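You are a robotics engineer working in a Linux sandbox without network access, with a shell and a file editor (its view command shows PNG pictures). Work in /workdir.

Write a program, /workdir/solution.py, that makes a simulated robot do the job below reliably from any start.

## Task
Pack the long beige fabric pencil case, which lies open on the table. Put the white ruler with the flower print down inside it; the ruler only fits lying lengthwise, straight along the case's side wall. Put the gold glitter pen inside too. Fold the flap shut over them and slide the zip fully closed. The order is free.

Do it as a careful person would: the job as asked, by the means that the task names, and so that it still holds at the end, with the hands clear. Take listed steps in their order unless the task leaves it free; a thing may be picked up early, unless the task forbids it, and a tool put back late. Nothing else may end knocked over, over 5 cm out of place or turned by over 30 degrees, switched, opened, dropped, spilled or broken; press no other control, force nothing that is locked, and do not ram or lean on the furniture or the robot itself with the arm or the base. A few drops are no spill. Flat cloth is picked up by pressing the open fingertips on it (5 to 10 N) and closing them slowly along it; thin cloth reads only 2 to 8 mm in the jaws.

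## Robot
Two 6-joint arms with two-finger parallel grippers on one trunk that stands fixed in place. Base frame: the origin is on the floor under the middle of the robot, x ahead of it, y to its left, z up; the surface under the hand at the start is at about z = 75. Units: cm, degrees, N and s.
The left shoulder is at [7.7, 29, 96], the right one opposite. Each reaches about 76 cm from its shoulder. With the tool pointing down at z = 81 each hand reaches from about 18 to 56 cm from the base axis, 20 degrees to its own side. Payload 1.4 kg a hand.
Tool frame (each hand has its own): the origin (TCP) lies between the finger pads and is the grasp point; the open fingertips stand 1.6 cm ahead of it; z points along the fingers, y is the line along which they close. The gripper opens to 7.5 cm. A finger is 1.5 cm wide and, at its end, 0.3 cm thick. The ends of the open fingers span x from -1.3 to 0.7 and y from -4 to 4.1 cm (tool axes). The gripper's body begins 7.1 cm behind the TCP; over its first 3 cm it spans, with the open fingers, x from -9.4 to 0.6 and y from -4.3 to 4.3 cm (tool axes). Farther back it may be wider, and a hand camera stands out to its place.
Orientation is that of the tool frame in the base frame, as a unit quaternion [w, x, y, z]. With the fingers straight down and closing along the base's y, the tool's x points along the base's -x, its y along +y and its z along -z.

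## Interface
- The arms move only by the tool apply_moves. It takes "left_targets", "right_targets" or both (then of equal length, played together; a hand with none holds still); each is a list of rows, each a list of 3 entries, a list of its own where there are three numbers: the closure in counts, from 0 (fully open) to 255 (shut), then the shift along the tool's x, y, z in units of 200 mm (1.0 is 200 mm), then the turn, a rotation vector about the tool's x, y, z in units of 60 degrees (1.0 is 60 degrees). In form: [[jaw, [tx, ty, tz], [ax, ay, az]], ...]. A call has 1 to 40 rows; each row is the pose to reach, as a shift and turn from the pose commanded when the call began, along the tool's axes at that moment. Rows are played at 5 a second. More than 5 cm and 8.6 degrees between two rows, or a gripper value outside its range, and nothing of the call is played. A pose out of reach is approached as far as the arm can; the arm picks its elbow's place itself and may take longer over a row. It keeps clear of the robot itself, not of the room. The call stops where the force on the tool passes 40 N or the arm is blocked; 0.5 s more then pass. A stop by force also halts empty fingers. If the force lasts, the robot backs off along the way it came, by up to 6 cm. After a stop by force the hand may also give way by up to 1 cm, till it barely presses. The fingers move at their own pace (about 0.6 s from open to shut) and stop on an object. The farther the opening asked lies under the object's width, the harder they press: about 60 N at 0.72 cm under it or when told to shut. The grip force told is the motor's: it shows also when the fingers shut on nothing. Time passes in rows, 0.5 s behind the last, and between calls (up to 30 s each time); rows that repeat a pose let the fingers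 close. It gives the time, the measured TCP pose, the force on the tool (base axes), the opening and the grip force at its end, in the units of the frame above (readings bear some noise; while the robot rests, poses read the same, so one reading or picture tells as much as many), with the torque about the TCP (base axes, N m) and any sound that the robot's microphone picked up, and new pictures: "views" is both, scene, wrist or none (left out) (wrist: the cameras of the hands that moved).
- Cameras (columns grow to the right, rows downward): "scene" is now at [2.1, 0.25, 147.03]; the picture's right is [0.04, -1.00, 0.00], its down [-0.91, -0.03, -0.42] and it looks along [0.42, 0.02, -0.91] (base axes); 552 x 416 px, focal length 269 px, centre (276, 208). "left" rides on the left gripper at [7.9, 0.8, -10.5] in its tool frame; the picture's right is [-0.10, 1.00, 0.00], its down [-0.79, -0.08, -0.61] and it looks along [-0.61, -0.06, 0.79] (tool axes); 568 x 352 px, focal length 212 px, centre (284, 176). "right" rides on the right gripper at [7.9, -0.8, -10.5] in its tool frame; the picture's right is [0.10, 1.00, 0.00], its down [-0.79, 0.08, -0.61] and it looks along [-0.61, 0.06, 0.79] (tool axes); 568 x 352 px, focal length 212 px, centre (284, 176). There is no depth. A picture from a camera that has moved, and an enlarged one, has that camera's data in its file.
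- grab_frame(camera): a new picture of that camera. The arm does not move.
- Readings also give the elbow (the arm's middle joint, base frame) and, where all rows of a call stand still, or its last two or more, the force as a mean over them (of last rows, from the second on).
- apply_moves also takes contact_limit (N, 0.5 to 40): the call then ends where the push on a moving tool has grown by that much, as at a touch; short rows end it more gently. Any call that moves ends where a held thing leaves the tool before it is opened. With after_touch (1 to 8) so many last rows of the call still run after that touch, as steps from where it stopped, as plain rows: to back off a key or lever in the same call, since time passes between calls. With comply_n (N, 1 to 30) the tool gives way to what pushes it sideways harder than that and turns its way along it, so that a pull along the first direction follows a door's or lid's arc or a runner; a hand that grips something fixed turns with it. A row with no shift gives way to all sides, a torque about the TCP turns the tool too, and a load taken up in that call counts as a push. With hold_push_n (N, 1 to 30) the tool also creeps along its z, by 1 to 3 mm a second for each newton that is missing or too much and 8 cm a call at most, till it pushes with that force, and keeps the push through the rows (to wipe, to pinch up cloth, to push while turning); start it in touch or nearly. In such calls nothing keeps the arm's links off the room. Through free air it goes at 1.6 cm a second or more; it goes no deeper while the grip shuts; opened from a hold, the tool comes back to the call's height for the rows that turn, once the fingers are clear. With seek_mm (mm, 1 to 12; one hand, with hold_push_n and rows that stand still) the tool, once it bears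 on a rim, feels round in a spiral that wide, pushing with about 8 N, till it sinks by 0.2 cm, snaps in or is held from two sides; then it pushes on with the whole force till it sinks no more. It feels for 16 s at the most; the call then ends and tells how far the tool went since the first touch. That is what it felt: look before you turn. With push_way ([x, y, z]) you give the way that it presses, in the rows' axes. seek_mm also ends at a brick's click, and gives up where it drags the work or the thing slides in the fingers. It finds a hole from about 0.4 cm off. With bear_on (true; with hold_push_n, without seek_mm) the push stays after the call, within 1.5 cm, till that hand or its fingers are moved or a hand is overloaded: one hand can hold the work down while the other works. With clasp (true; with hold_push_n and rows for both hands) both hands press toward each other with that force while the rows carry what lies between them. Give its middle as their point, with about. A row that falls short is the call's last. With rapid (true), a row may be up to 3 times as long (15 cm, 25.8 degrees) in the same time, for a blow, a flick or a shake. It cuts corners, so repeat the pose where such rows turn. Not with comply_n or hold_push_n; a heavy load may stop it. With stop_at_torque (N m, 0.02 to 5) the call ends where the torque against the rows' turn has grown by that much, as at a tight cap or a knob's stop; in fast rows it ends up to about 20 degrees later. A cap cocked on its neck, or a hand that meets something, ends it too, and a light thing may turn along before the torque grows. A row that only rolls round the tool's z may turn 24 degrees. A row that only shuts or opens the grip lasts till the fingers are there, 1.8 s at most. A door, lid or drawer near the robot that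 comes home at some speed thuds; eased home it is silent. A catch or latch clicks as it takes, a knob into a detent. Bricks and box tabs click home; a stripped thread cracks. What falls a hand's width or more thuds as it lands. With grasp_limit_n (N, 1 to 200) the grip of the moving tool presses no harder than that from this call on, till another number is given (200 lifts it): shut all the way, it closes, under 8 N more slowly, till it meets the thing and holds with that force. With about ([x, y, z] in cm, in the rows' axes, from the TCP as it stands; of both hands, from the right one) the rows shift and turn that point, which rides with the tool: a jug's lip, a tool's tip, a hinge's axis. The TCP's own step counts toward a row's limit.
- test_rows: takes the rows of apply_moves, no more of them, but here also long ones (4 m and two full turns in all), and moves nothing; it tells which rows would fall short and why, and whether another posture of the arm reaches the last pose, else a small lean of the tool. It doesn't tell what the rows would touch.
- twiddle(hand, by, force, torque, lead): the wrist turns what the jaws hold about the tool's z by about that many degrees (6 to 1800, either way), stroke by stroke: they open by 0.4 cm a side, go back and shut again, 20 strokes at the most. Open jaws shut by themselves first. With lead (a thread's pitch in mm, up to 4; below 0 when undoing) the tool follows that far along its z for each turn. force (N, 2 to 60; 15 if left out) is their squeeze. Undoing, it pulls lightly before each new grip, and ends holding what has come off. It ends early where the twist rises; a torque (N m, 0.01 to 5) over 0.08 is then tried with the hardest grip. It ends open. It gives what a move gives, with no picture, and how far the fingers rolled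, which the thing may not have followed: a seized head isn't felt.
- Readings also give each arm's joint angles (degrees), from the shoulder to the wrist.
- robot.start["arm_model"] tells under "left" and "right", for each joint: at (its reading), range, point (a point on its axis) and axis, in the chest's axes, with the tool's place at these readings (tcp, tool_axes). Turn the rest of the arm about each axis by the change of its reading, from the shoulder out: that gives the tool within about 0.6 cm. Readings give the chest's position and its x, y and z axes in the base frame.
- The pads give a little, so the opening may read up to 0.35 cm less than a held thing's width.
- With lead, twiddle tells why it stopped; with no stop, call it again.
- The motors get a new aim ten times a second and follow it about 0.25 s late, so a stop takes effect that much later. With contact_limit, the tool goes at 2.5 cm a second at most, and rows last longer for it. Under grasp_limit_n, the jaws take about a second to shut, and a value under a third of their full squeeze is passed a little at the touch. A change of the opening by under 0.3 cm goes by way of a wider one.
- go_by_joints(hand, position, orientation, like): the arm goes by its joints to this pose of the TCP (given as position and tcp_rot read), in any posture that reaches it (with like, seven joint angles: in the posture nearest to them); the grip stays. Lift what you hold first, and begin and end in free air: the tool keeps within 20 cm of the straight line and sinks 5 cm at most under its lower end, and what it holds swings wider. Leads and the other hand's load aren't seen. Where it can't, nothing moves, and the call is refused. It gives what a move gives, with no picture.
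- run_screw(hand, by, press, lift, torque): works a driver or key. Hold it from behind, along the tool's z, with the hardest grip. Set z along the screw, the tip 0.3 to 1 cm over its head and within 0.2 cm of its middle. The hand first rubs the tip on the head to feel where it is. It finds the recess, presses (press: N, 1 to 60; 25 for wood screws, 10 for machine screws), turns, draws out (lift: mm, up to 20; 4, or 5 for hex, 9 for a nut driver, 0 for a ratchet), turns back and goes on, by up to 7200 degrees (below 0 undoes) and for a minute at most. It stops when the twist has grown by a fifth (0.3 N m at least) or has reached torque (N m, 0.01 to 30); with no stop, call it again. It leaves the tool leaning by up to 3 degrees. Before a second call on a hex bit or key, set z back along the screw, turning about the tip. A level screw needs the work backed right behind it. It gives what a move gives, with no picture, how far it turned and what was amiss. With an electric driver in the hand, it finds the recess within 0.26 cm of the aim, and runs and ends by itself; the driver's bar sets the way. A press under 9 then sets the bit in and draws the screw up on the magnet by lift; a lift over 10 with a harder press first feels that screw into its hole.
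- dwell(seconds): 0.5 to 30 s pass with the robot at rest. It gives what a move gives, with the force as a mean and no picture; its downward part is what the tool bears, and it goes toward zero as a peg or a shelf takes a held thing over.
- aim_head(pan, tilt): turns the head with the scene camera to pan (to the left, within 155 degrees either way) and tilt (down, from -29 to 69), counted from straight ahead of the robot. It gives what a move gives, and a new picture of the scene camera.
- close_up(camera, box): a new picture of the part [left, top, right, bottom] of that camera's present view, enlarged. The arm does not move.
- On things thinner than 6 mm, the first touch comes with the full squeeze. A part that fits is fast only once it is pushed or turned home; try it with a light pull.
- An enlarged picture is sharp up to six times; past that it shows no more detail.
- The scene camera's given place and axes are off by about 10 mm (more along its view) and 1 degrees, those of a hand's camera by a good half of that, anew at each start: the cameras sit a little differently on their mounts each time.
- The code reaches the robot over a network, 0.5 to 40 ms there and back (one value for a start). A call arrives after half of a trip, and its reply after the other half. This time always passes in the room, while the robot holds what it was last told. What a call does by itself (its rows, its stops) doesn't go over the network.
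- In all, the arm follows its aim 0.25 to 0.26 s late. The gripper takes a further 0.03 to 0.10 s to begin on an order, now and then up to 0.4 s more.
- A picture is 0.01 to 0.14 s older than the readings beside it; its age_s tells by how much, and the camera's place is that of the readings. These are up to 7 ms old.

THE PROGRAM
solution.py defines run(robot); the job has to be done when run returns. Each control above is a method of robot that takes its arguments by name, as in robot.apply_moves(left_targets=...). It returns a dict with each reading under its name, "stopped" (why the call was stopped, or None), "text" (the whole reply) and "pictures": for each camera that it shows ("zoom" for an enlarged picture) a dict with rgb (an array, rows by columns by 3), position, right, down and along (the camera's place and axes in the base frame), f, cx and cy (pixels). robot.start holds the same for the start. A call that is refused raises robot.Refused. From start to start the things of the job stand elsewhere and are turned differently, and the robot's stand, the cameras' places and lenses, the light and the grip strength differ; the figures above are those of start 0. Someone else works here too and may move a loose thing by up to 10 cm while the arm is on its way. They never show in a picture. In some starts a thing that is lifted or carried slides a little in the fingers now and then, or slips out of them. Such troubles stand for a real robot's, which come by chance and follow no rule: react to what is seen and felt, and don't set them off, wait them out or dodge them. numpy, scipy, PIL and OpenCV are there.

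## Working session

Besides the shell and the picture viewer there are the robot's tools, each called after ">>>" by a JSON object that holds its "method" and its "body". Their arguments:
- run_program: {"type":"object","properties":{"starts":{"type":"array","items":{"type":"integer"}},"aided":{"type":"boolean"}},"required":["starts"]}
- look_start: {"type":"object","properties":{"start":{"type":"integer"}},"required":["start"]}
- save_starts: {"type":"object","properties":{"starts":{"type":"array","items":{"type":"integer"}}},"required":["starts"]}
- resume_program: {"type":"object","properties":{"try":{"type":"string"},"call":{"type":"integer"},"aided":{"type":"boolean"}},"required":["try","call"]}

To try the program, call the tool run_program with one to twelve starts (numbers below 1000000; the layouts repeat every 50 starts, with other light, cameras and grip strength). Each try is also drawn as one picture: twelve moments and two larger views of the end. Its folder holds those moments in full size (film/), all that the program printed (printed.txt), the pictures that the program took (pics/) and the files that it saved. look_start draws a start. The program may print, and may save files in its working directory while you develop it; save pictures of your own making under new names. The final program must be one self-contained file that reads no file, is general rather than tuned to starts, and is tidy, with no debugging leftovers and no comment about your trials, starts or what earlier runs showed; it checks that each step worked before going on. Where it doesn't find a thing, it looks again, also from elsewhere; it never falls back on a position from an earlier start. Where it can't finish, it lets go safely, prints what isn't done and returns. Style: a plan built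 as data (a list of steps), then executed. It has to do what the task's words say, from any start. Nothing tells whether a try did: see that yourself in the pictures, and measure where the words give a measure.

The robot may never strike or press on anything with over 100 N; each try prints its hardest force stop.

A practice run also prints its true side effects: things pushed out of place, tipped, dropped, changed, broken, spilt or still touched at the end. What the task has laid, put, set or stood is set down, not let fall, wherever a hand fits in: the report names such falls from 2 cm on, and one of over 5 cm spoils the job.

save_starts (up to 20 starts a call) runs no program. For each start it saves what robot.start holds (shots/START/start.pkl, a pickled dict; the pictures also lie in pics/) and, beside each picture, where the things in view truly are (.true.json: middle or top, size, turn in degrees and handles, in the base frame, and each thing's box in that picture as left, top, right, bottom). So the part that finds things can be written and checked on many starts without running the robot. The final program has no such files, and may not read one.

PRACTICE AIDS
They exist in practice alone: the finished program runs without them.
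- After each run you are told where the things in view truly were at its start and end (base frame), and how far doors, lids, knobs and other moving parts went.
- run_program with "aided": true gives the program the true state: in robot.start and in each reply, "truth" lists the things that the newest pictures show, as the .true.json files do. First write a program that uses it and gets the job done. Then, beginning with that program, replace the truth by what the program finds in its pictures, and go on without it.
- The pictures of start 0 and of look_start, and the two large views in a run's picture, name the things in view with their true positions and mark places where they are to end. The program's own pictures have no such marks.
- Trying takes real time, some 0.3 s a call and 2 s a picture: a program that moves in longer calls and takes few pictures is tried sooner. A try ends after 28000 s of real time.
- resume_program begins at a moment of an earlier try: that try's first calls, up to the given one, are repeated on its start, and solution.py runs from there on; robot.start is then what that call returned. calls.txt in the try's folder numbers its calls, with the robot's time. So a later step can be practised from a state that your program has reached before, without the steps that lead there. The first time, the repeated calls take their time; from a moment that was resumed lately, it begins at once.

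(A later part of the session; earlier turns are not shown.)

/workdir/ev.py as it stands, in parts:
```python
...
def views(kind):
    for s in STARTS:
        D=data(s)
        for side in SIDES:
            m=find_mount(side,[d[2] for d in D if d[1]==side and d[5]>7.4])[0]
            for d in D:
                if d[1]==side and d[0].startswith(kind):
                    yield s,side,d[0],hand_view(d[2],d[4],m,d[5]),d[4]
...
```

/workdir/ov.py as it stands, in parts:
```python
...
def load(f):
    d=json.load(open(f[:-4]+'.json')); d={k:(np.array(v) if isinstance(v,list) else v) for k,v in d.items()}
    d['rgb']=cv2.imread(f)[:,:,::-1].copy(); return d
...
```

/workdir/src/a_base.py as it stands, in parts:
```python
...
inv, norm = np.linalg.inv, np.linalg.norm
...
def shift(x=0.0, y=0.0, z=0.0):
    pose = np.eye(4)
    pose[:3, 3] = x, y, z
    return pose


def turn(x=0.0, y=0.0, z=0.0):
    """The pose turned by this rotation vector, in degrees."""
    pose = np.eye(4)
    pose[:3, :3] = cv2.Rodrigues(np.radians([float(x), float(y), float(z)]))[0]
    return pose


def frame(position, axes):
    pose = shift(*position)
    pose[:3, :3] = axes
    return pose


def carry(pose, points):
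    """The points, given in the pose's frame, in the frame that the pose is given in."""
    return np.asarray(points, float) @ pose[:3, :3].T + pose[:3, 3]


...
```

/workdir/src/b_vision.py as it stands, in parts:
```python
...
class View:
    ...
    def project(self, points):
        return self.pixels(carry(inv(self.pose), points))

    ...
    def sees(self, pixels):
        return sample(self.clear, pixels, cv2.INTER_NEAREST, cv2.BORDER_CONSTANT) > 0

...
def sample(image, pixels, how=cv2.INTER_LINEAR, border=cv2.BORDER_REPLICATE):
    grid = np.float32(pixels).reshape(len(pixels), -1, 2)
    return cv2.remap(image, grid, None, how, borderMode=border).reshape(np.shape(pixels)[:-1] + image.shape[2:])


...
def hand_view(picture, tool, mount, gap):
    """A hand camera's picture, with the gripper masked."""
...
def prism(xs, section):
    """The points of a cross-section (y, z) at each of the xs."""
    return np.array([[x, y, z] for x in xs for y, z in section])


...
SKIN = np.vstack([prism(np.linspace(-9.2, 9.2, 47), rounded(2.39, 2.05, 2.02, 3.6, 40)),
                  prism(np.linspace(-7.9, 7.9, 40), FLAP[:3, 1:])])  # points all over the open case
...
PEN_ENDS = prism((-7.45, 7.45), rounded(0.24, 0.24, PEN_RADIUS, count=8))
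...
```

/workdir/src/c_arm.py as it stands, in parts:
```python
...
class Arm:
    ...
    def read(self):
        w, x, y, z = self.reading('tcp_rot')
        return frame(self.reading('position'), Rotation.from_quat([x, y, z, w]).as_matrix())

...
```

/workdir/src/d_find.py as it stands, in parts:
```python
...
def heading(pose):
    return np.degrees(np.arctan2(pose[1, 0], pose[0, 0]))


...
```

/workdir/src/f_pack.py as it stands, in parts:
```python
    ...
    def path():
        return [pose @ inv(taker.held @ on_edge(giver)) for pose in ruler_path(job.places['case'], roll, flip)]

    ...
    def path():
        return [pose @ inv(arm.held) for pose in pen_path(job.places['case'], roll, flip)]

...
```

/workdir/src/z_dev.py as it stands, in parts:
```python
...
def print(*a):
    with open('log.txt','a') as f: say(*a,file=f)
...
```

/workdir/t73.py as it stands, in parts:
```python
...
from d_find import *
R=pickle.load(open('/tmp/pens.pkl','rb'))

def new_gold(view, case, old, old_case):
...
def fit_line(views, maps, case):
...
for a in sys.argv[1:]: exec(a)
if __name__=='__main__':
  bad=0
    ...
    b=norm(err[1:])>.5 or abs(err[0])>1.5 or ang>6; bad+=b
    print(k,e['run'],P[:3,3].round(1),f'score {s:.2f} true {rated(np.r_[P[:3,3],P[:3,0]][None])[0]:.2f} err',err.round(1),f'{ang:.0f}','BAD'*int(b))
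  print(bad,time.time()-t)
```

```bash
cd /workdir && nproc && time python t73.py
```

```text
2
1 53 [ 1.8 -7.8  0.5] score 0.81 true 0.78 err [-0.5  0.2  0. ] 0 
2 53 [-1.4 -5.6  0.6] score 0.72 true 0.68 err [-0.7 -0.1 -0.1] 1 
3 53 [ 1.4 -7.2  0.5] score 0.65 true 0.53 err [-0.7 -0.5  0.9] 6 BAD
4 53 [ 9.  -3.3  3.1] score 0.79 true 0.77 err [-0.3  0.1 -0. ] 1 
5 53 [ 1.9 -7.1  0.6] score 0.70 true 0.65 err [-0.4 -0.1  0.2] 3 
6 53 [ 0.8 -7.1  0.5] score 0.66 true 0.63 err [-0.5 -0.1  0.1] 1 
7 53 [ 3.8 -0.3  2.8] score 0.63 true 0.58 err [-1.4 -0.6  1.7] 17 BAD
9 57 [  6.3 -10.7   0.5] score 0.82 true 0.79 err [-0.4  0.2  0.1] 1 
10 57 [ 3.2 -1.2  4. ] score 0.79 true 0.70 err [-1.5  0.2  0.1] 2 
11 57 [ 2.3 -8.3  3.3] score 0.85 true 0.53 err [-0.8 -0.1 -0.2] 2 
12 57 [-3.1 -8.   0.5] score 0.77 true 0.74 err [-0.4  0.1  0. ] 0 
13 57 [-0.8  0.9  4.5] score 0.73 true 0.67 err [-0.6  0.1 -0.3] 2 
14 57 [ 5.6 -1.   4.1] score 0.82 true 0.70 err [-1.2  0.2 -0. ] 6 BAD
16 62 [5.5 7.1 2.6] score 0.84 true 0.60 err [-0.8 -0.1  0. ] 1 
17 62 [14.6  2.1  0.5] score 0.68 true 0.66 err [-0.6  0.2  0.2] 2 
18 62 [-2.2  7.   2.7] score 0.86 true 0.81 err [-0.7 -0.2 -0. ] 2 
19 62 [5.3 7.2 0.5] score 0.85 true 0.82 err [-0.3  0.3  0.4] 3 
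20 62 [ 0.1 -7.1  0.6] score 0.71 true 0.69 err [-0.8  0.   0. ] 2 
21 62 [ 4.8 -9.5  0.5] score 0.83 true 0.72 err [-0.6  0.1  0.3] 2 
22 62 [ 0.8 -5.7  0.5] score 0.75 true 0.72 err [-0.6  0.1  0. ] 1 
24 66 [ 0.7 -9.5  0.6] score 0.67 true 0.64 err [-0.8 -0.1  0.2] 3 
25 66 [-0.4  7.5  0.5] score 0.77 true 0.60 err [-0.5  0.4  0. ] 1 
26 66 [-3.2 -8.4  0.6] score 0.67 true 0.63 err [-0.7  0.3 -0. ] 1 
27 66 [3.8 1.8 4.6] score 0.73 true 0.61 err [-0.7  0.3 -0.7] 2 BAD
29 71 [-4.7 -4.6  0.5] score 0.77 true 0.74 err [-0.6 -0.1  0.1] 1 
30 71 [-4.7  0.8  4.5] score 0.71 true 0.55 err [-0.2  0.2 -1.1] 1 BAD
32 76 [1.3 1.  4.6] score 0.71 true 0.61 err [-0.4 -0.1 -0.3] 5 
34 79 [-6.2  1.3  4.6] score 0.75 true 0.64 err [ 5.3 16.6 -4.1] 70 BAD
35 79 [  2.9  20.5 -71.5] score 0.75 true -74.79 err [-44.9  34.9  58.6] 43 BAD
37 83 [ 5.  -2.9  5.2] score 0.77 true 0.70 err [-0.8  0.1 -0.2] 2 
38 83 [4.6 1.6 4.6] score 0.70 true 0.49 err [-0.6 -0.1 -0.9] 3 BAD
40 87 [ 5.7 -0.9  3.2] score 0.78 true 0.67 err [ 3.8 -0.2  1.5] 11 BAD
41 87 [ 90.  -24.  -74.4] score 0.79 true -74.90 err [-34.3 -86.1  76.7] 87 BAD
43 91 [4.6 5.2 0.5] score 0.78 true 0.75 err [-0.7 -0.3  0.4] 4 BAD
44 91 [7.7 3.7 4.1] score 0.65 true 0.61 err [-0.5  0.2 -0.2] 6 
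45 91 [0.2 4.3 0.5] score 0.68 true 0.64 err [-0.4 -0.2  0.8] 6 BAD
47 94 [14.2 -6.1  0.6] score 0.79 true 0.72 err [-0.5 -0.3 -0.1] 1 
48 94 [-5.7 -0.2  3.1] score 0.72 true 0.68 err [-0.7  0.  -0.3] 8 BAD
49 94 [-0.9 -4.7  0.6] score 0.69 true 0.66 err [-0.5  0.3 -0.1] 1 
13 0.4459667205810547
real	0m20.169s
user	0m18.525s
sys	0m0.932s
```

```bash
cd /workdir && cat > t74.py <<'EOF'
import sys
ks=[int(a) for a in sys.argv[1:] if a.isdigit()]; sys.argv=[a for a in sys.argv if not a.isdigit()]
from t73 import *
rows=[]
for k in ks:
    e=R[k]; ref=[r for r in R if r['run']==e['run']][0]; views=[];maps=[]
    for v,o in zip(e['views'],ref['views']):
        view,old=(hand_view(v['picture'],v['tool'],v['mount'],7.5) for v in (v,o))
        maps.append(new_gold(view,v['case'],old,o['case'])); view.pose=inv(v['case'])@view.pose; views.append(view)
    s,l,rated=fit_line(views,maps,np.eye(4))
    a=[];b=[]
    for v,m in zip(views,maps):
        im=v.rgb.astype(np.uint8)[:,:,::-1].copy()
        for p in v.project([l[:3]-7*l[3:],l[:3]+7*l[3:]]): cv2.circle(im,tuple(p.astype(int)),4,(0,255,0),1)
        a.append(cv2.resize(im,None,fx=.7,fy=.7,interpolation=cv2.INTER_AREA)); b.append(cv2.resize(cv2.cvtColor(np.uint8(m*255),cv2.COLOR_GRAY2BGR),None,fx=.7,fy=.7))
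    rows+=[np.hstack(a),np.hstack(b)]
cv2.imwrite('m.png',np.vstack(rows))
EOF
python t74.py 34 30 7
```

```text
(no output)
```

View /workdir/m.png

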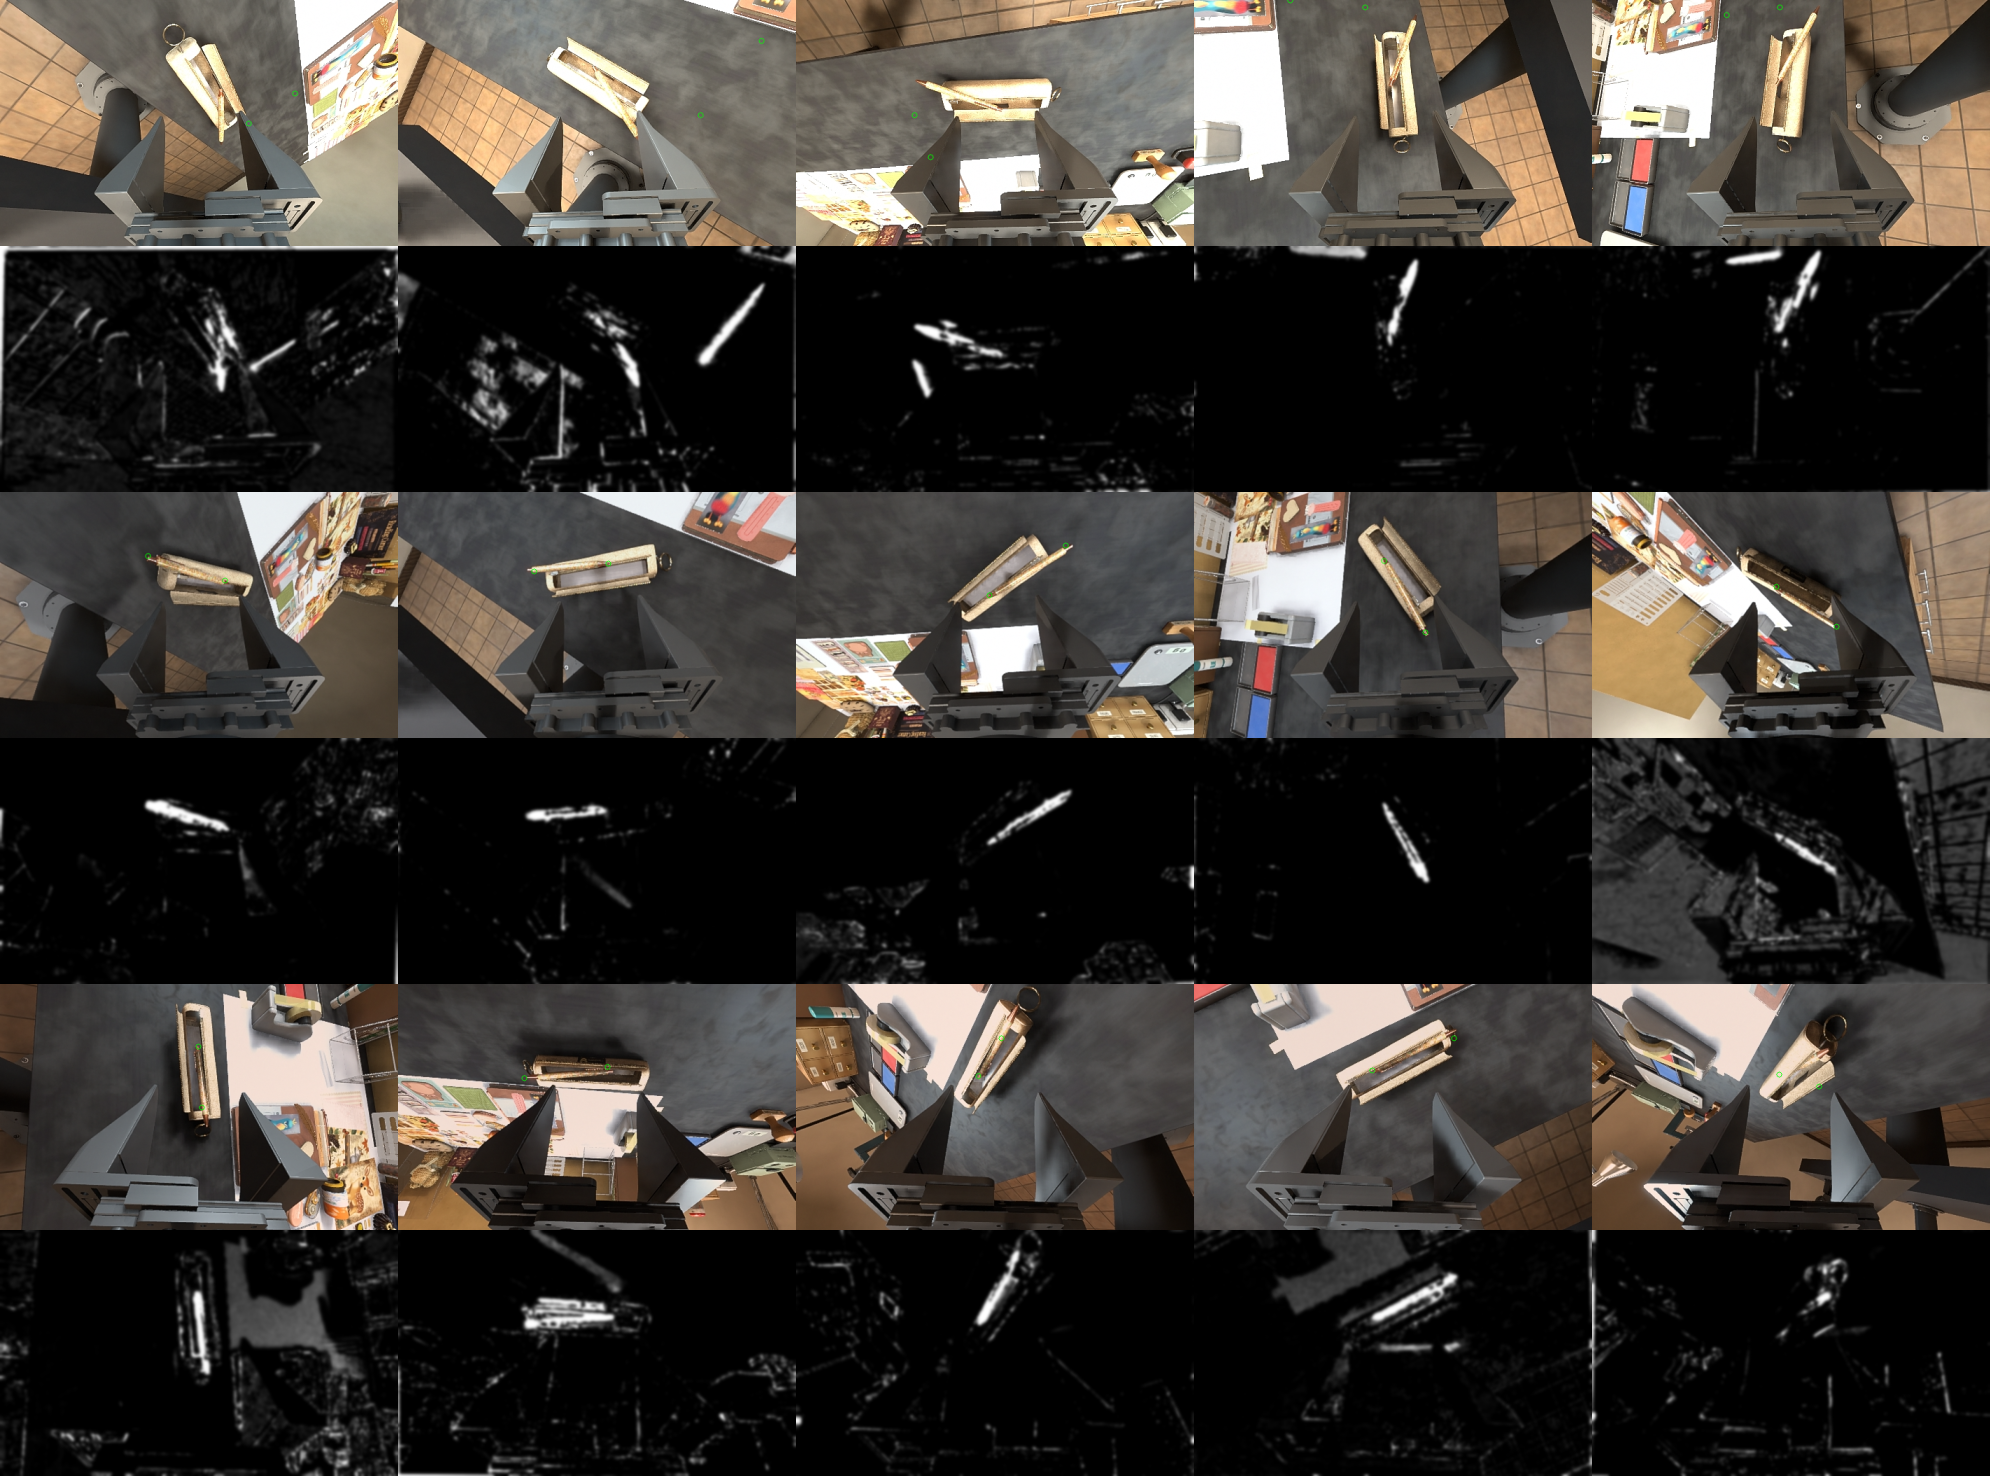

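```bash
cd /workdir && cat > t75.py <<'EOF'
import sys,glob,pickle,time; sys.path.insert(0,'src')
from d_find import *
from scipy.spatial import KDTree
R=pickle.load(open('/tmp/pens.pkl','rb'))
WALLS = KDTree(SKIN[(abs(SKIN - [0, -1.2, 4]) > [7.9, 1.3, 1.2]).any(1)])

def new_gold(view, old):
    """How much each pixel has changed toward gold since the old view; both cameras are placed in the case's frame."""
    def colours(image):
        return np.log(cv2.GaussianBlur(image, (0, 0), 1.2) + 12) @ np.float32([(0.33, 2, 4), (0.33, 0, -4), (0.33, -2, 0)])
    warp = cv2.getPerspectiveTransform(*(np.float32(v.project(prism((-9, 9), [(-3, 3.5), (3, 3.5)]))) for v in (old, view)))
    now, then = colours(view.rgb), colours(cv2.warpPerspective(old.rgb, warp, view.clear.shape[::-1]))
    change = np.min([norm(now - np.roll(then, s, (0, 1)), axis=2) for s in itertools.product((-2, 0, 2), repeat=2)], 0)
    fabric = np.median(sample(then, view.project(prism(range(-8, 9), [(1.2, 4)])))[:, 1])
    fabric = max(fabric, FM)
    return cv2.GaussianBlur(np.clip(change / TH - 0.3, 0, 1) * np.clip((now[..., 1] - fabric) / WS + W0, 0, 1), (0, 0), BL)

def fit_line(views, maps):
    def votes(points):
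        pixels = [view.project(points) for view in views]
        seen = [view.sees(p) for view, p in zip(views, pixels)]
        return sum(sample(m, p) * s for m, p, s in zip(maps, pixels, seen)) / (sum(seen) + 0.5)
    def rated(lines, full=True):
        lines[:, 3:] /= norm(lines[:, 3:], axis=1, keepdims=True) + 1e-9
        points = lines[:, None, :3] + np.linspace(-7, 7, NP)[:, None] * lines[:, None, 3:]
        if not full: return votes(points).mean(1)
        room = np.minimum(WALLS.query(points, distance_upper_bound=1)[0], points[..., 2]).min(1)
        return votes(points).mean(1) + PK * np.minimum(room - 0.5, 0) - GR * lines[:, 2]
    rng = np.random.default_rng(0)
    grid = np.mgrid[-20:20:0.5, -15:15:0.5, 0.5:7:0.5].reshape(3, 80, -1).transpose(1, 2, 0)
    hot = grid.reshape(-1, 3)[np.argsort(-votes(grid).ravel())[:HOT]]
    a, b = rng.choice(hot, (2, 6000))
    lines = np.c_[a + rng.uniform(0, 1, (6000, 1)) * (b - a), b - a][norm(b-a,axis=1)>2]
    for size in np.geomspace(S0, 0.1, NI):
        lines = np.repeat(lines[np.argsort(-rated(lines))[:30]], 50, 0)
        lines += size * rng.normal(size=lines.shape) * ([0.3] * 3 + [0.05] * 3)
        lines[:, :3] += size * rng.normal(size=(len(lines), 1)) * lines[:, 3:]
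    r = rated(lines)
    return rated(lines[[r.argmax()]],False)[0], lines[r.argmax()], rated
TH,WS,W0,BL,FM,NP,PK,GR,HOT,S0,NI=.25,.3,1,2,0.6,22,1,.02,400,2,12
for a in sys.argv[1:]: exec(a)
def views_of(e):
    return [hand_view(v['picture'],inv(v['case'])@v['tool'],v['mount'],7.5) for v in e['views']]
if __name__=='__main__':
  bad=0
  for k,e in enumerate(R):
    if e['tag']=='ref': continue
    ref=[r for r in R if r['run']==e['run']][0]; t=time.time()
    views=views_of(e); maps=[new_gold(*p) for p in zip(views,views_of(ref))]
    s,l,rated=fit_line(views,maps)
    P=e['pen']@shift(z=.55); err=carry(inv(P),l[:3]); ang=np.degrees(np.arccos(abs(P[:3,0]@l[3:])))
    b=norm(err[1:])>.5 or abs(err[0]+.5)>1.5 or ang>6; bad+=b
    print(k,e['run'],P[:3,3].round(1),f'score {s:.2f} true {rated(np.r_[P[:3,3],P[:3,0]][None],False)[0]:.2f} err',err.round(1),f'{ang:.0f}','BAD'*int(b))
  print(bad,time.time()-t)
EOF
python t75.py
```

```text
1 53 [ 1.8 -7.8  0.5] score 0.76 true 0.72 err [-0.6  0.1  0. ] 0 
2 53 [-1.4 -5.6  0.6] score 0.69 true 0.64 err [-0.7 -0.1 -0.1] 1 
3 53 [ 1.4 -7.2  0.5] score 0.64 true 0.48 err [-0.7 -0.4  0.2] 1 
4 53 [ 9.  -3.3  3.1] score 0.77 true 0.77 err [-0.2  0.2  0.2] 2 
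5 53 [ 1.9 -7.1  0.6] score 0.69 true 0.67 err [-0.5 -0.1 -0. ] 1 
6 53 [ 0.8 -7.1  0.5] score 0.66 true 0.63 err [-0.6 -0.1  0.1] 1 
7 53 [ 3.8 -0.3  2.8] score 0.66 true 0.67 err [-1.1  0.7 -2.1] 16 BAD
9 57 [  6.3 -10.7   0.5] score 0.80 true 0.76 err [-0.5  0.3  0. ] 1 
10 57 [ 3.2 -1.2  4. ] score 0.76 true 0.68 err [-1.8  0.3  0. ] 3 
11 57 [ 2.3 -8.3  3.3] score 0.83 true 0.79 err [-0.6 -0.  -0.1] 2 
12 57 [-3.1 -8.   0.5] score 0.74 true 0.71 err [-0.5  0.2  0. ] 0 
13 57 [-0.8  0.9  4.5] score 0.72 true 0.66 err [-0.4  0.2 -0. ] 3 
14 57 [ 5.6 -1.   4.1] score 0.79 true 0.71 err [15.5  6.3 -4.6] 61 BAD
16 62 [5.5 7.1 2.6] score 0.83 true 0.78 err [-0.9 -0.1 -0. ] 1 
17 62 [14.6  2.1  0.5] score 0.59 true 0.58 err [-0.6  0.1  0. ] 2 
18 62 [-2.2  7.   2.7] score 0.84 true 0.77 err [-0.7 -0.2 -0.1] 1 
19 62 [5.3 7.2 0.5] score 0.79 true 0.76 err [-0.3  0.3  0.2] 2 
20 62 [ 0.1 -7.1  0.6] score 0.66 true 0.64 err [-0.8  0.1 -0.1] 1 
21 62 [ 4.8 -9.5  0.5] score 0.86 true 0.75 err [-1.7 23.2  0.9] 37 BAD
22 62 [ 0.8 -5.7  0.5] score 0.86 true 0.77 err [ -7.1 -19.1   0.7] 24 BAD
24 66 [ 0.7 -9.5  0.6] score 0.67 true 0.64 err [-0.8 -0.1  0. ] 2 
25 66 [-0.4  7.5  0.5] score 0.77 true 0.69 err [-0.4  0.5  0. ] 1 
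26 66 [-3.2 -8.4  0.6] score 0.66 true 0.63 err [-0.6  0.3 -0.1] 1 
27 66 [3.8 1.8 4.6] score 0.72 true 0.63 err [-0.9  0.4 -0.1] 2 
29 71 [-4.7 -4.6  0.5] score 0.71 true 0.69 err [-0.5 -0.1  0. ] 1 
30 71 [-4.7  0.8  4.5] score 0.70 true 0.51 err [-0.2  0.2 -1.3] 2 BAD
32 76 [1.3 1.  4.6] score 0.70 true 0.63 err [-0.6 -0.2 -0. ] 2 
34 79 [-6.2  1.3  4.6] score 0.64 true 0.53 err [-0.2  0.5 -1.7] 6 BAD
35 79 [  2.9  20.5 -71.5] score 0.24 true 0.15 err [-41.3 -12.7  60.3] 63 BAD
37 83 [ 5.  -2.9  5.2] score 0.72 true 0.62 err [-1.   0.2 -0.1] 1 
38 83 [4.6 1.6 4.6] score 0.68 true 0.47 err [-0.7 -0.2 -1.2] 1 BAD
40 87 [ 5.7 -0.9  3.2] score 0.67 true 0.64 err [-0.7 -0.3 -0.7] 6 BAD
41 87 [ 90.  -24.  -74.4] score 0.40 true 0.00 err [-35.2 -86.1  76. ] 88 BAD
43 91 [4.6 5.2 0.5] score 0.79 true 0.76 err [-0.6 -0.2  0.3] 3 
44 91 [7.7 3.7 4.1] score 0.72 true 0.68 err [-7.5  7.3 -1. ] 86 BAD
45 91 [0.2 4.3 0.5] score 0.73 true 0.70 err [-0.6 -0.2  0.5] 4 BAD
47 94 [14.2 -6.1  0.6] score 0.78 true 0.70 err [-0.6 -0.3 -0. ] 1 
48 94 [-5.7 -0.2  3.1] score 0.70 true 0.67 err [-0.4  0.1 -0.4] 7 BAD
49 94 [-0.9 -4.7  0.6] score 0.70 true 0.68 err [-0.5  0.4 -0.1] 1 
13 0.5326917171478271
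```

```bash
cd /workdir && python - <<'EOF'
s=open('t75.py').read()
s=s.replace("WALLS = KDTree(SKIN[(abs(SKIN - [0, -1.2, 4]) > [7.9, 1.3, 1.2]).any(1)])","""SOLID = np.vstack([SKIN] + [(SKIN[:1880] - [0, 0, 2]) * [1, s, s] + [0, 0, 2] for s in (0.3, 0.65)])
WALLS = KDTree(SOLID[(abs(SOLID - [0, -1.1, 3]) > [7.9, 1.2, 3.2]).any(1)])""")
s=s.replace("def rated(lines, full=True):","def rated(lines, full=1):").replace("PK * np.minimum","full * PK * np.minimum").replace("np.argsort(-rated(lines))[:30]","np.argsort(-rated(lines, min(0.2 / size, 1)))[:30]")
open('t75.py','w').write(s)
EOF
python t75.py
```

```text
1 53 [ 1.8 -7.8  0.5] score 0.76 true 0.72 err [-0.6  0.1  0. ] 0 
2 53 [-1.4 -5.6  0.6] score 0.69 true 0.64 err [-0.7 -0.2 -0.1] 1 
3 53 [ 1.4 -7.2  0.5] score 0.64 true 0.48 err [-0.7 -0.4  0.1] 1 
4 53 [ 9.  -3.3  3.1] score 0.77 true 0.77 err [-0.2  0.2  0.2] 2 
5 53 [ 1.9 -7.1  0.6] score 0.69 true 0.67 err [-0.5 -0.1  0. ] 2 
6 53 [ 0.8 -7.1  0.5] score 0.66 true 0.63 err [-0.6 -0.1  0.1] 0 
7 53 [ 3.8 -0.3  2.8] score 0.64 true 0.67 err [-0.7  0.2 -0.8] 15 BAD
9 57 [  6.3 -10.7   0.5] score 0.81 true 0.76 err [-0.5  0.3  0.1] 1 
10 57 [ 3.2 -1.2  4. ] score 0.76 true 0.68 err [-1.8  0.3  0.1] 2 
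11 57 [ 2.3 -8.3  3.3] score 0.83 true 0.79 err [-0.7 -0.  -0.1] 2 
12 57 [-3.1 -8.   0.5] score 0.74 true 0.71 err [-0.5  0.2  0. ] 0 
13 57 [-0.8  0.9  4.5] score 0.72 true 0.66 err [-0.4  0.2  0. ] 3 
14 57 [ 5.6 -1.   4.1] score 0.79 true 0.71 err [-5.4 -0.  -0.9] 7 BAD
16 62 [5.5 7.1 2.6] score 0.83 true 0.78 err [-0.9 -0.1 -0. ] 1 
17 62 [14.6  2.1  0.5] score 0.59 true 0.58 err [-0.6  0.1  0. ] 2 
18 62 [-2.2  7.   2.7] score 0.84 true 0.77 err [-0.7 -0.2 -0.1] 1 
19 62 [5.3 7.2 0.5] score 0.79 true 0.76 err [-0.4  0.3  0.2] 2 
20 62 [ 0.1 -7.1  0.6] score 0.66 true 0.64 err [-0.8  0.1 -0.1] 1 
21 62 [ 4.8 -9.5  0.5] score 0.86 true 0.75 err [-1.6 23.3  0.9] 37 BAD
22 62 [ 0.8 -5.7  0.5] score 0.86 true 0.77 err [ -7.  -19.1   0.7] 25 BAD
24 66 [ 0.7 -9.5  0.6] score 0.67 true 0.64 err [-0.8 -0.1  0. ] 2 
25 66 [-0.4  7.5  0.5] score 0.77 true 0.69 err [-0.4  0.5  0. ] 1 
26 66 [-3.2 -8.4  0.6] score 0.66 true 0.63 err [-0.6  0.3 -0.1] 1 
27 66 [3.8 1.8 4.6] score 0.72 true 0.63 err [-0.9  0.4 -0.1] 2 
29 71 [-4.7 -4.6  0.5] score 0.71 true 0.69 err [-0.5 -0.1  0. ] 0 
30 71 [-4.7  0.8  4.5] score 0.68 true 0.51 err [-0.4  0.  -0.8] 1 BAD
32 76 [1.3 1.  4.6] score 0.70 true 0.63 err [-0.6 -0.3 -0. ] 2 
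34 79 [-6.2  1.3  4.6] score 0.60 true 0.53 err [-0.2  0.4 -1. ] 6 BAD
35 79 [  2.9  20.5 -71.5] score 0.25 true 0.15 err [-39.4 -16.1  61.1] 60 BAD
37 83 [ 5.  -2.9  5.2] score 0.72 true 0.62 err [-1.   0.2 -0.1] 1 
38 83 [4.6 1.6 4.6] score 0.65 true 0.47 err [-0.6  0.3 -0.3] 1 
40 87 [ 5.7 -0.9  3.2] score 0.63 true 0.64 err [-0.5 -0.5 -1.5] 14 BAD
41 87 [ 90.  -24.  -74.4] score 0.41 true 0.00 err [-34.9 -86.5  76.5] 84 BAD
43 91 [4.6 5.2 0.5] score 0.79 true 0.76 err [-0.6 -0.2  0.3] 2 
44 91 [7.7 3.7 4.1] score 0.71 true 0.68 err [-7.6  7.3 -1.1] 87 BAD
45 91 [0.2 4.3 0.5] score 0.72 true 0.70 err [-0.5 -0.2  0. ] 1 
47 94 [14.2 -6.1  0.6] score 0.78 true 0.70 err [-0.7 -0.3 -0.1] 1 
48 94 [-5.7 -0.2  3.1] score 0.67 true 0.67 err [-1.1 -0.2  0.3] 20 BAD
49 94 [-0.9 -4.7  0.6] score 0.70 true 0.68 err [-0.6  0.4 -0.1] 1 
11 0.39870738983154297
```

```bash
cd /workdir && cat > t76.py <<'EOF'
import sys
ks=[int(a) for a in sys.argv[1:] if a.isdigit()]; sys.argv=[a for a in sys.argv if not a.isdigit()]
from t75 import *
rows=[]
for k in ks:
    e=R[k]; ref=[r for r in R if r['run']==e['run']][0]
    views=views_of(e); maps=[new_gold(*p) for p in zip(views,views_of(ref))]
    s,l,rated=fit_line(views,maps)
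    a=[];b=[]
    for v,m in zip(views,maps):
        im=v.rgb.astype(np.uint8)[:,:,::-1].copy(); m=cv2.cvtColor(np.uint8(m*255),cv2.COLOR_GRAY2BGR)
        for I in (im,m):
            for p in v.project([l[:3]-7*l[3:],l[:3]+7*l[3:]]): cv2.circle(I,tuple(p.astype(int)),3,(0,255,0),1)
            for p in v.project(carry(e['pen'],[[-7,0,.55],[7,0,.55]])): cv2.circle(I,tuple(p.astype(int)),3,(0,0,255),1)
        a.append(im[:230,90:480]); b.append(m[:230,90:480])
    rows+=[np.hstack(a),np.hstack(b)]
cv2.imwrite('m.png',np.vstack(rows))
EOF
python t76.py 21 44 30
```

```text
(no output)
```

View /workdir/m.png

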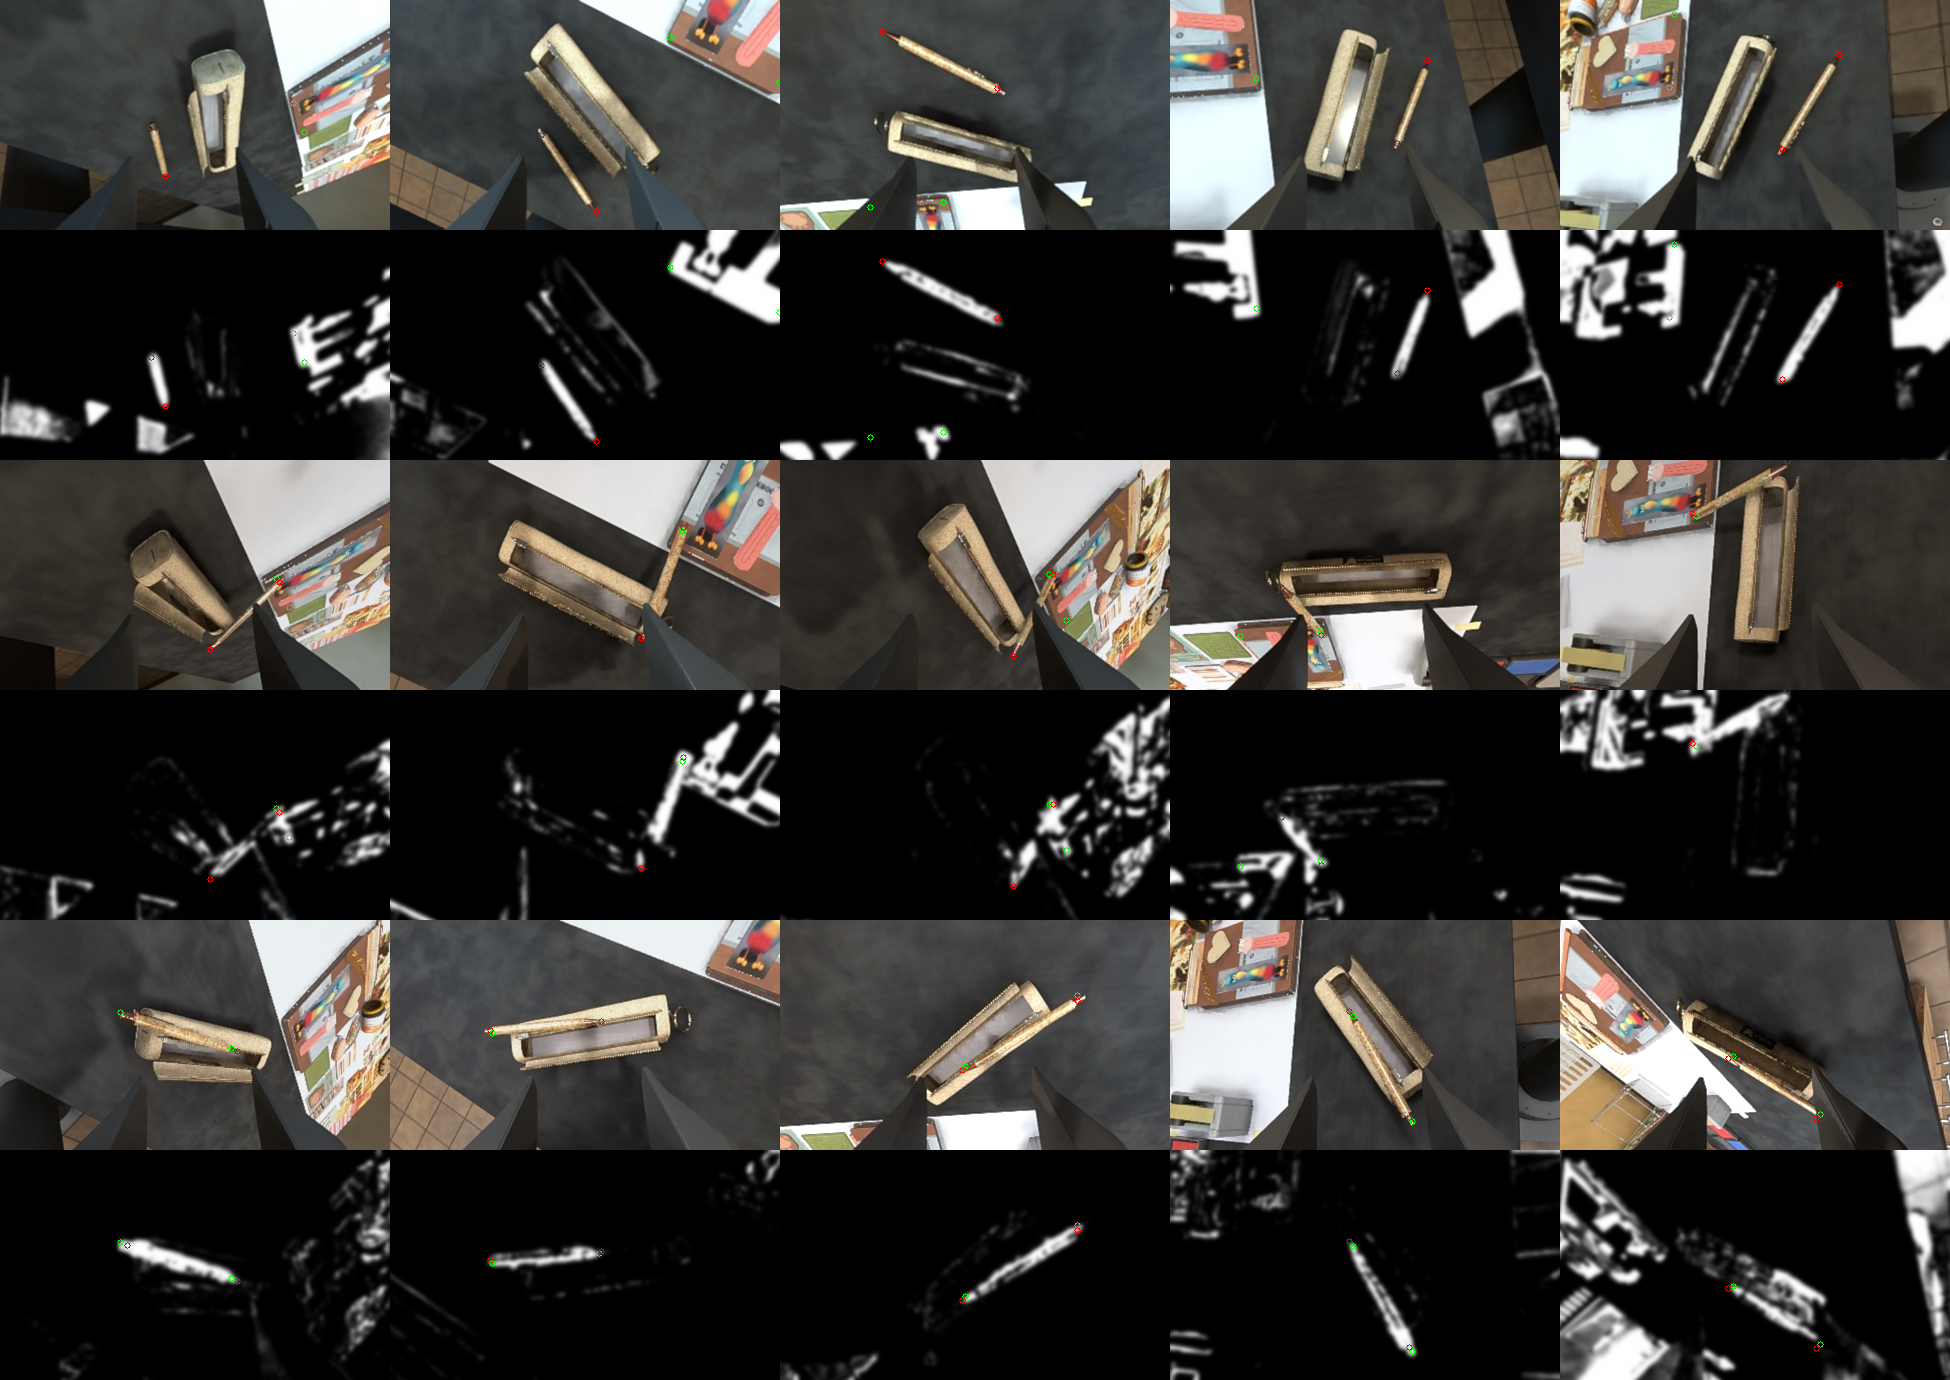

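```bash
cd /workdir && cat > t77.py <<'EOF'
import sys,glob,pickle,time; sys.path.insert(0,'src')
from d_find import *
R=pickle.load(open('/tmp/pens.pkl','rb'))
WALLS = SKIN[(abs(SKIN - [0, -1.1, 4]) > [7.9, 1.3, 1.2]).any(1)]

def new_gold(view, old, moves):
    def colours(image):
        return np.log(cv2.GaussianBlur(image, (0, 0), 1.2) + 12) @ np.float32([(0.33, 2, 4), (0.33, 0, -4), (0.33, -2, 0)])
    def aligned(then, now):
        square = prism((-9, 9), [(-3, 0), (3, 0)])
        warp = cv2.getPerspectiveTransform(*np.float32([old.project(carry(then, square)), view.project(carry(now, square))]))
        return colours(cv2.warpPerspective(old.rgb, warp, view.clear.shape[::-1]))
    seen, before = colours(view.rgb), [aligned(*move) for move in moves]
    change = np.min([norm(seen - np.roll(b, s, (0, 1)), axis=2) for b in before for s in itertools.product((-2, 0, 2), repeat=2)], 0)
    fabric = np.median(sample(before[0], view.project(carry(moves[0][1], prism(range(-8, 9), [(1.2, .5)]))))[:, 1])
    fabric = max(fabric, FM)
    if FX: fabric=FX
    return cv2.GaussianBlur(np.clip(change / TH - 0.3, 0, 1) * np.clip((seen[..., 1] - fabric) / WS + W0, 0, 1), (0, 0), BL)

def resting(case, pose, corners):
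    flat = shift(*pose[:2, 3], case[2,3]) @ turn(z=heading(pose))
    skin = carry(inv(flat) @ case, WALLS)
    under = np.vstack([skin[(abs(skin) < corners.max(0))[:, :2].all(1)], corners * [1, 1, 0]])
    slopes = np.mgrid[-0.6:0.6:41j, 0:1].reshape(2, -1).T
    heights = (under[:, 2] - slopes @ under[:, :2].T).max(1) + 0.2 * norm(slopes, axis=1)
    tilt, roll = np.degrees(np.arctan(slopes[heights.argmin()]))
    return flat @ shift(z=heights.min()) @ turn(y=-tilt) @ turn(x=roll)

def fit_line(views, maps):
    def votes(points):
        pixels = [view.project(points) for view in views]
        seen = [view.sees(p) for view, p in zip(views, pixels)]
        return sum(sample(m, p) * s for m, p, s in zip(maps, pixels, seen)) / (sum(seen) + 0.5)
    def rated(lines):
        lines[:, 3:] /= norm(lines[:, 3:], axis=1, keepdims=True) + 1e-9
        points = lines[:, None, :3] + np.linspace(-7, 7, NP)[:, None] * lines[:, None, 3:]
        return votes(points).mean(1) + np.minimum(points[..., 2].min(1) - 0.5, 0)
    rng = np.random.default_rng(0)
    grid = np.mgrid[-20:20:0.5, -15:15:0.5, 0.5:7:0.5].reshape(3, 80, -1).transpose(1, 2, 0)
    hot = grid.reshape(-1, 3)[np.argsort(-votes(grid).ravel())[:HOT]]
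    a, b = rng.choice(hot, (2, 6000))
    lines = np.c_[a + rng.uniform(0, 1, (6000, 1)) * (b - a), b - a][norm(b-a,axis=1)>2]
    for size in np.geomspace(S0, 0.1, NI):
        lines = np.repeat(lines[np.argsort(-rated(lines))[:30]], 50, 0)
        lines += size * rng.normal(size=lines.shape) * ([0.3] * 3 + [0.05] * 3)
        lines[:, :3] += size * rng.normal(size=(len(lines), 1)) * lines[:, 3:]
    r = rated(lines)
    return r.max(), lines[r.argmax()], rated
TH,WS,W0,BL,FM,NP,HOT,S0,NI,FX=.25,.3,1,2,0.6,22,400,1.5,12,0
for a in sys.argv[1:]: exec(a)
def maps_of(e):
    ref=[r for r in R if r['run']==e['run']][0]; views=[];maps=[]
    for v,o in zip(e['views'],ref['views']):
        view,old=(hand_view(v['picture'],v['tool'],v['mount'],7.5) for v in (v,o))
        maps.append(new_gold(view,old,[(o['case']@shift(z=3.5),v['case']@shift(z=3.5)),(o['case']@shift(z=.5),)*2])); view.pose=inv(v['case'])@view.pose; views.append(view)
    return views,maps
if __name__=='__main__':
  bad=0
  for k,e in enumerate(R):
    if e['tag']=='ref': continue
    t=time.time()
    s,l,rated=fit_line(*maps_of(e))
    if l[5]<0: l[3:]*=-1
    pose=shift(*l[:3])@turn(z=np.degrees(np.arctan2(l[4],l[3])))@turn(y=-np.degrees(np.arcsin(l[5])))@shift(z=-.55)
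    rest=resting(np.eye(4),pose,PEN_ENDS)
    P=e['pen']@shift(z=.55)
    errs=[carry(inv(P)@p,[[0,0,.55],[5,0,.55]]) for p in (pose,rest)]
    use=abs(rest[2,3]-pose[2,3])<1.5; E=errs[int(use)]
    b=norm(E[:,1:],axis=1).max()>.6 or abs(E[0,0]+.5)>1.5; bad+=b
    print(k,e['run'],P[:3,3].round(1),f'score {s:.2f} x {E[0,0]:.1f} fit',errs[0][:,1:].ravel().round(1),'rest',errs[1][:,1:].ravel().round(1),use,'BAD'*int(b))
  print(bad,time.time()-t)
EOF
python t77.py
```

```text
1 53 [ 1.8 -7.8  0.5] score 0.76 x -0.7 fit [0.1 0.  0.1 0. ] rest [0.1 0.  0.1 0. ] True 
2 53 [-1.4 -5.6  0.6] score 0.69 x -0.7 fit [-0.1 -0.1 -0.1 -0.2] rest [-0.1 -0.  -0.1 -0.1] True 
3 53 [ 1.4 -7.2  0.5] score 0.62 x -0.8 fit [-0.5  0.9 -0.6  1.4] rest [-0.5  0.  -0.6  0. ] True BAD
4 53 [ 9.  -3.3  3.1] score 0.78 x -0.2 fit [ 0.1 -0.   0.  -0.1] rest [0.1 0.6 0.  0.6] True BAD
5 53 [ 1.9 -7.1  0.6] score 0.66 x -0.5 fit [-0.1  0.2 -0.1  0.4] rest [-0.1 -0.  -0.1  0. ] True 
6 53 [ 0.8 -7.1  0.5] score 0.60 x -0.6 fit [-0.1  0.1 -0.1  0.1] rest [-0.1  0.  -0.1  0. ] True 
7 53 [ 3.8 -0.3  2.8] score 0.61 x -0.8 fit [ 0.1 -0.5 -0.  -0.7] rest [ 0.1  1.9 -0.   0.6] False BAD
9 57 [  6.3 -10.7   0.5] score 0.80 x -0.5 fit [0.3 0.1 0.4 0.2] rest [0.3 0.  0.4 0. ] True 
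10 57 [ 3.2 -1.2  4. ] score 0.76 x -2.0 fit [0.3 0.1 0.3 0.2] rest [ 0.3 -1.   0.3  0.1] True BAD
11 57 [ 2.3 -8.3  3.3] score 0.82 x -1.1 fit [-0.1 -0.1  0.1 -0.2] rest [-0.   0.2  0.1  0.1] True 
12 57 [-3.1 -8.   0.5] score 0.74 x -0.5 fit [0.2 0.1 0.2 0.2] rest [0.2 0.  0.2 0. ] True 
13 57 [-0.8  0.9  4.5] score 0.70 x -0.5 fit [ 0.2 -0.2  0.1 -0. ] rest [0.2 0.1 0.1 0.4] True 
14 57 [ 5.6 -1.   4.1] score 0.79 x -1.4 fit [ 0.3 -0.3  0.3 -0. ] rest [ 0.3 -0.5  0.3  0.7] True BAD
16 62 [5.5 7.1 2.6] score 0.83 x -1.0 fit [-0.1 -0.  -0.   0. ] rest [-0.1  0.1  0.  -0.1] True 
17 62 [14.6  2.1  0.5] score 0.59 x -0.6 fit [0.2 0.  0.3 0. ] rest [0.2 0.  0.3 0. ] True 
18 62 [-2.2  7.   2.7] score 0.84 x -0.8 fit [-0.2 -0.  -0.1  0.1] rest [-0.2  0.  -0.1 -0.1] True 
19 62 [5.3 7.2 0.5] score 0.79 x -0.2 fit [0.3 0.3 0.4 0.5] rest [0.3 0.  0.4 0. ] True 
20 62 [ 0.1 -7.1  0.6] score 0.66 x -0.8 fit [ 0.1 -0.1  0.1 -0.1] rest [0.1 2.9 0.1 1. ] False 
21 62 [ 4.8 -9.5  0.5] score 0.76 x -0.6 fit [0.2 0.3 0.3 0.4] rest [ 0.2  0.   0.3 -0. ] True 
22 62 [ 0.8 -5.7  0.5] score 0.71 x -0.6 fit [0.  0.  0.1 0. ] rest [0.  0.  0.1 0. ] True 
24 66 [ 0.7 -9.5  0.6] score 0.67 x -0.8 fit [-0.2  0.2 -0.4  0.2] rest [-0.2 -0.  -0.4 -0.1] True 
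25 66 [-0.4  7.5  0.5] score 0.77 x -0.4 fit [0.5 0.1 0.5 0. ] rest [ 0.5  0.   0.5 -0. ] True 
26 66 [-3.2 -8.4  0.6] score 0.66 x -0.8 fit [-0.2  0.5 -0.4  0.8] rest [-0.2 -0.  -0.4 -0.1] True 
27 66 [3.8 1.8 4.6] score 0.74 x -0.9 fit [ 0.3 -0.7  0.4 -0.5] rest [ 0.3 -0.   0.4 -0.1] True 
29 71 [-4.7 -4.6  0.5] score 0.71 x -0.5 fit [-0.1  0.  -0.1  0. ] rest [-0.1  4.  -0.1  1.8] False 
30 71 [-4.7  0.8  4.5] score 0.69 x -0.2 fit [ 0.2 -1.2  0.2 -1.1] rest [0.2 0.1 0.2 0.1] True 
32 76 [1.3 1.  4.6] score 0.71 x -0.5 fit [-0.1 -0.3 -0.2  0.1] rest [-0.1  0.  -0.2  0.1] True 
34 79 [-6.2  1.3  4.6] score 0.64 x -0.2 fit [ 0.4 -1.5  0.3 -1. ] rest [0.4 0.  0.3 0.1] True 
35 79 [  2.9  20.5 -71.5] score 0.31 x -43.6 fit [-6.  64.2 -2.3 67.5] rest [-5.7 60.1 -0.8 60.5] False BAD
37 83 [ 5.  -2.9  5.2] score 0.72 x -0.8 fit [ 0.2 -0.3  0.  -0.4] rest [ 0.2  0.   0.  -0.1] True 
38 83 [4.6 1.6 4.6] score 0.69 x -0.5 fit [-0.1 -0.9  0.  -0.7] rest [-0.1 -0.   0.  -0.1] True 
40 87 [ 5.7 -0.9  3.2] score 0.67 x -1.1 fit [-0.2 -0.5 -0.2 -1. ] rest [-0.2  0.6 -0.2  1.1] True BAD
41 87 [ 90.  -24.  -74.4] score 0.40 x -34.8 fit [-86.5  76.7 -91.5  76.8] rest [-86.5  75.  -91.5  75. ] False BAD
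43 91 [4.6 5.2 0.5] score 0.79 x -0.8 fit [-0.3  0.4 -0.5  0.7] rest [-0.3  0.  -0.5  0. ] True 
44 91 [7.7 3.7 4.1] score 0.65 x -0.8 fit [ 0.3 -0.3  0.   0.1] rest [ 0.3 -0.4  0.  -0. ] True 
45 91 [0.2 4.3 0.5] score 0.69 x -0.4 fit [-0.2  0.8 -0.2  1.3] rest [-0.2  0.  -0.2  0. ] True 
47 94 [14.2 -6.1  0.6] score 0.78 x -0.6 fit [-0.3  0.  -0.4  0.1] rest [-0.3 -0.  -0.4  0. ] True 
48 94 [-5.7 -0.2  3.1] score 0.70 x -0.5 fit [ 0.  -0.3  0.3 -1. ] rest [ 0.1  1.2  0.4 -0.3] False BAD
49 94 [-0.9 -4.7  0.6] score 0.69 x -0.5 fit [ 0.3 -0.1  0.3  0. ] rest [ 0.3 -0.   0.3  0. ] True 
9 0.44176697731018066
```

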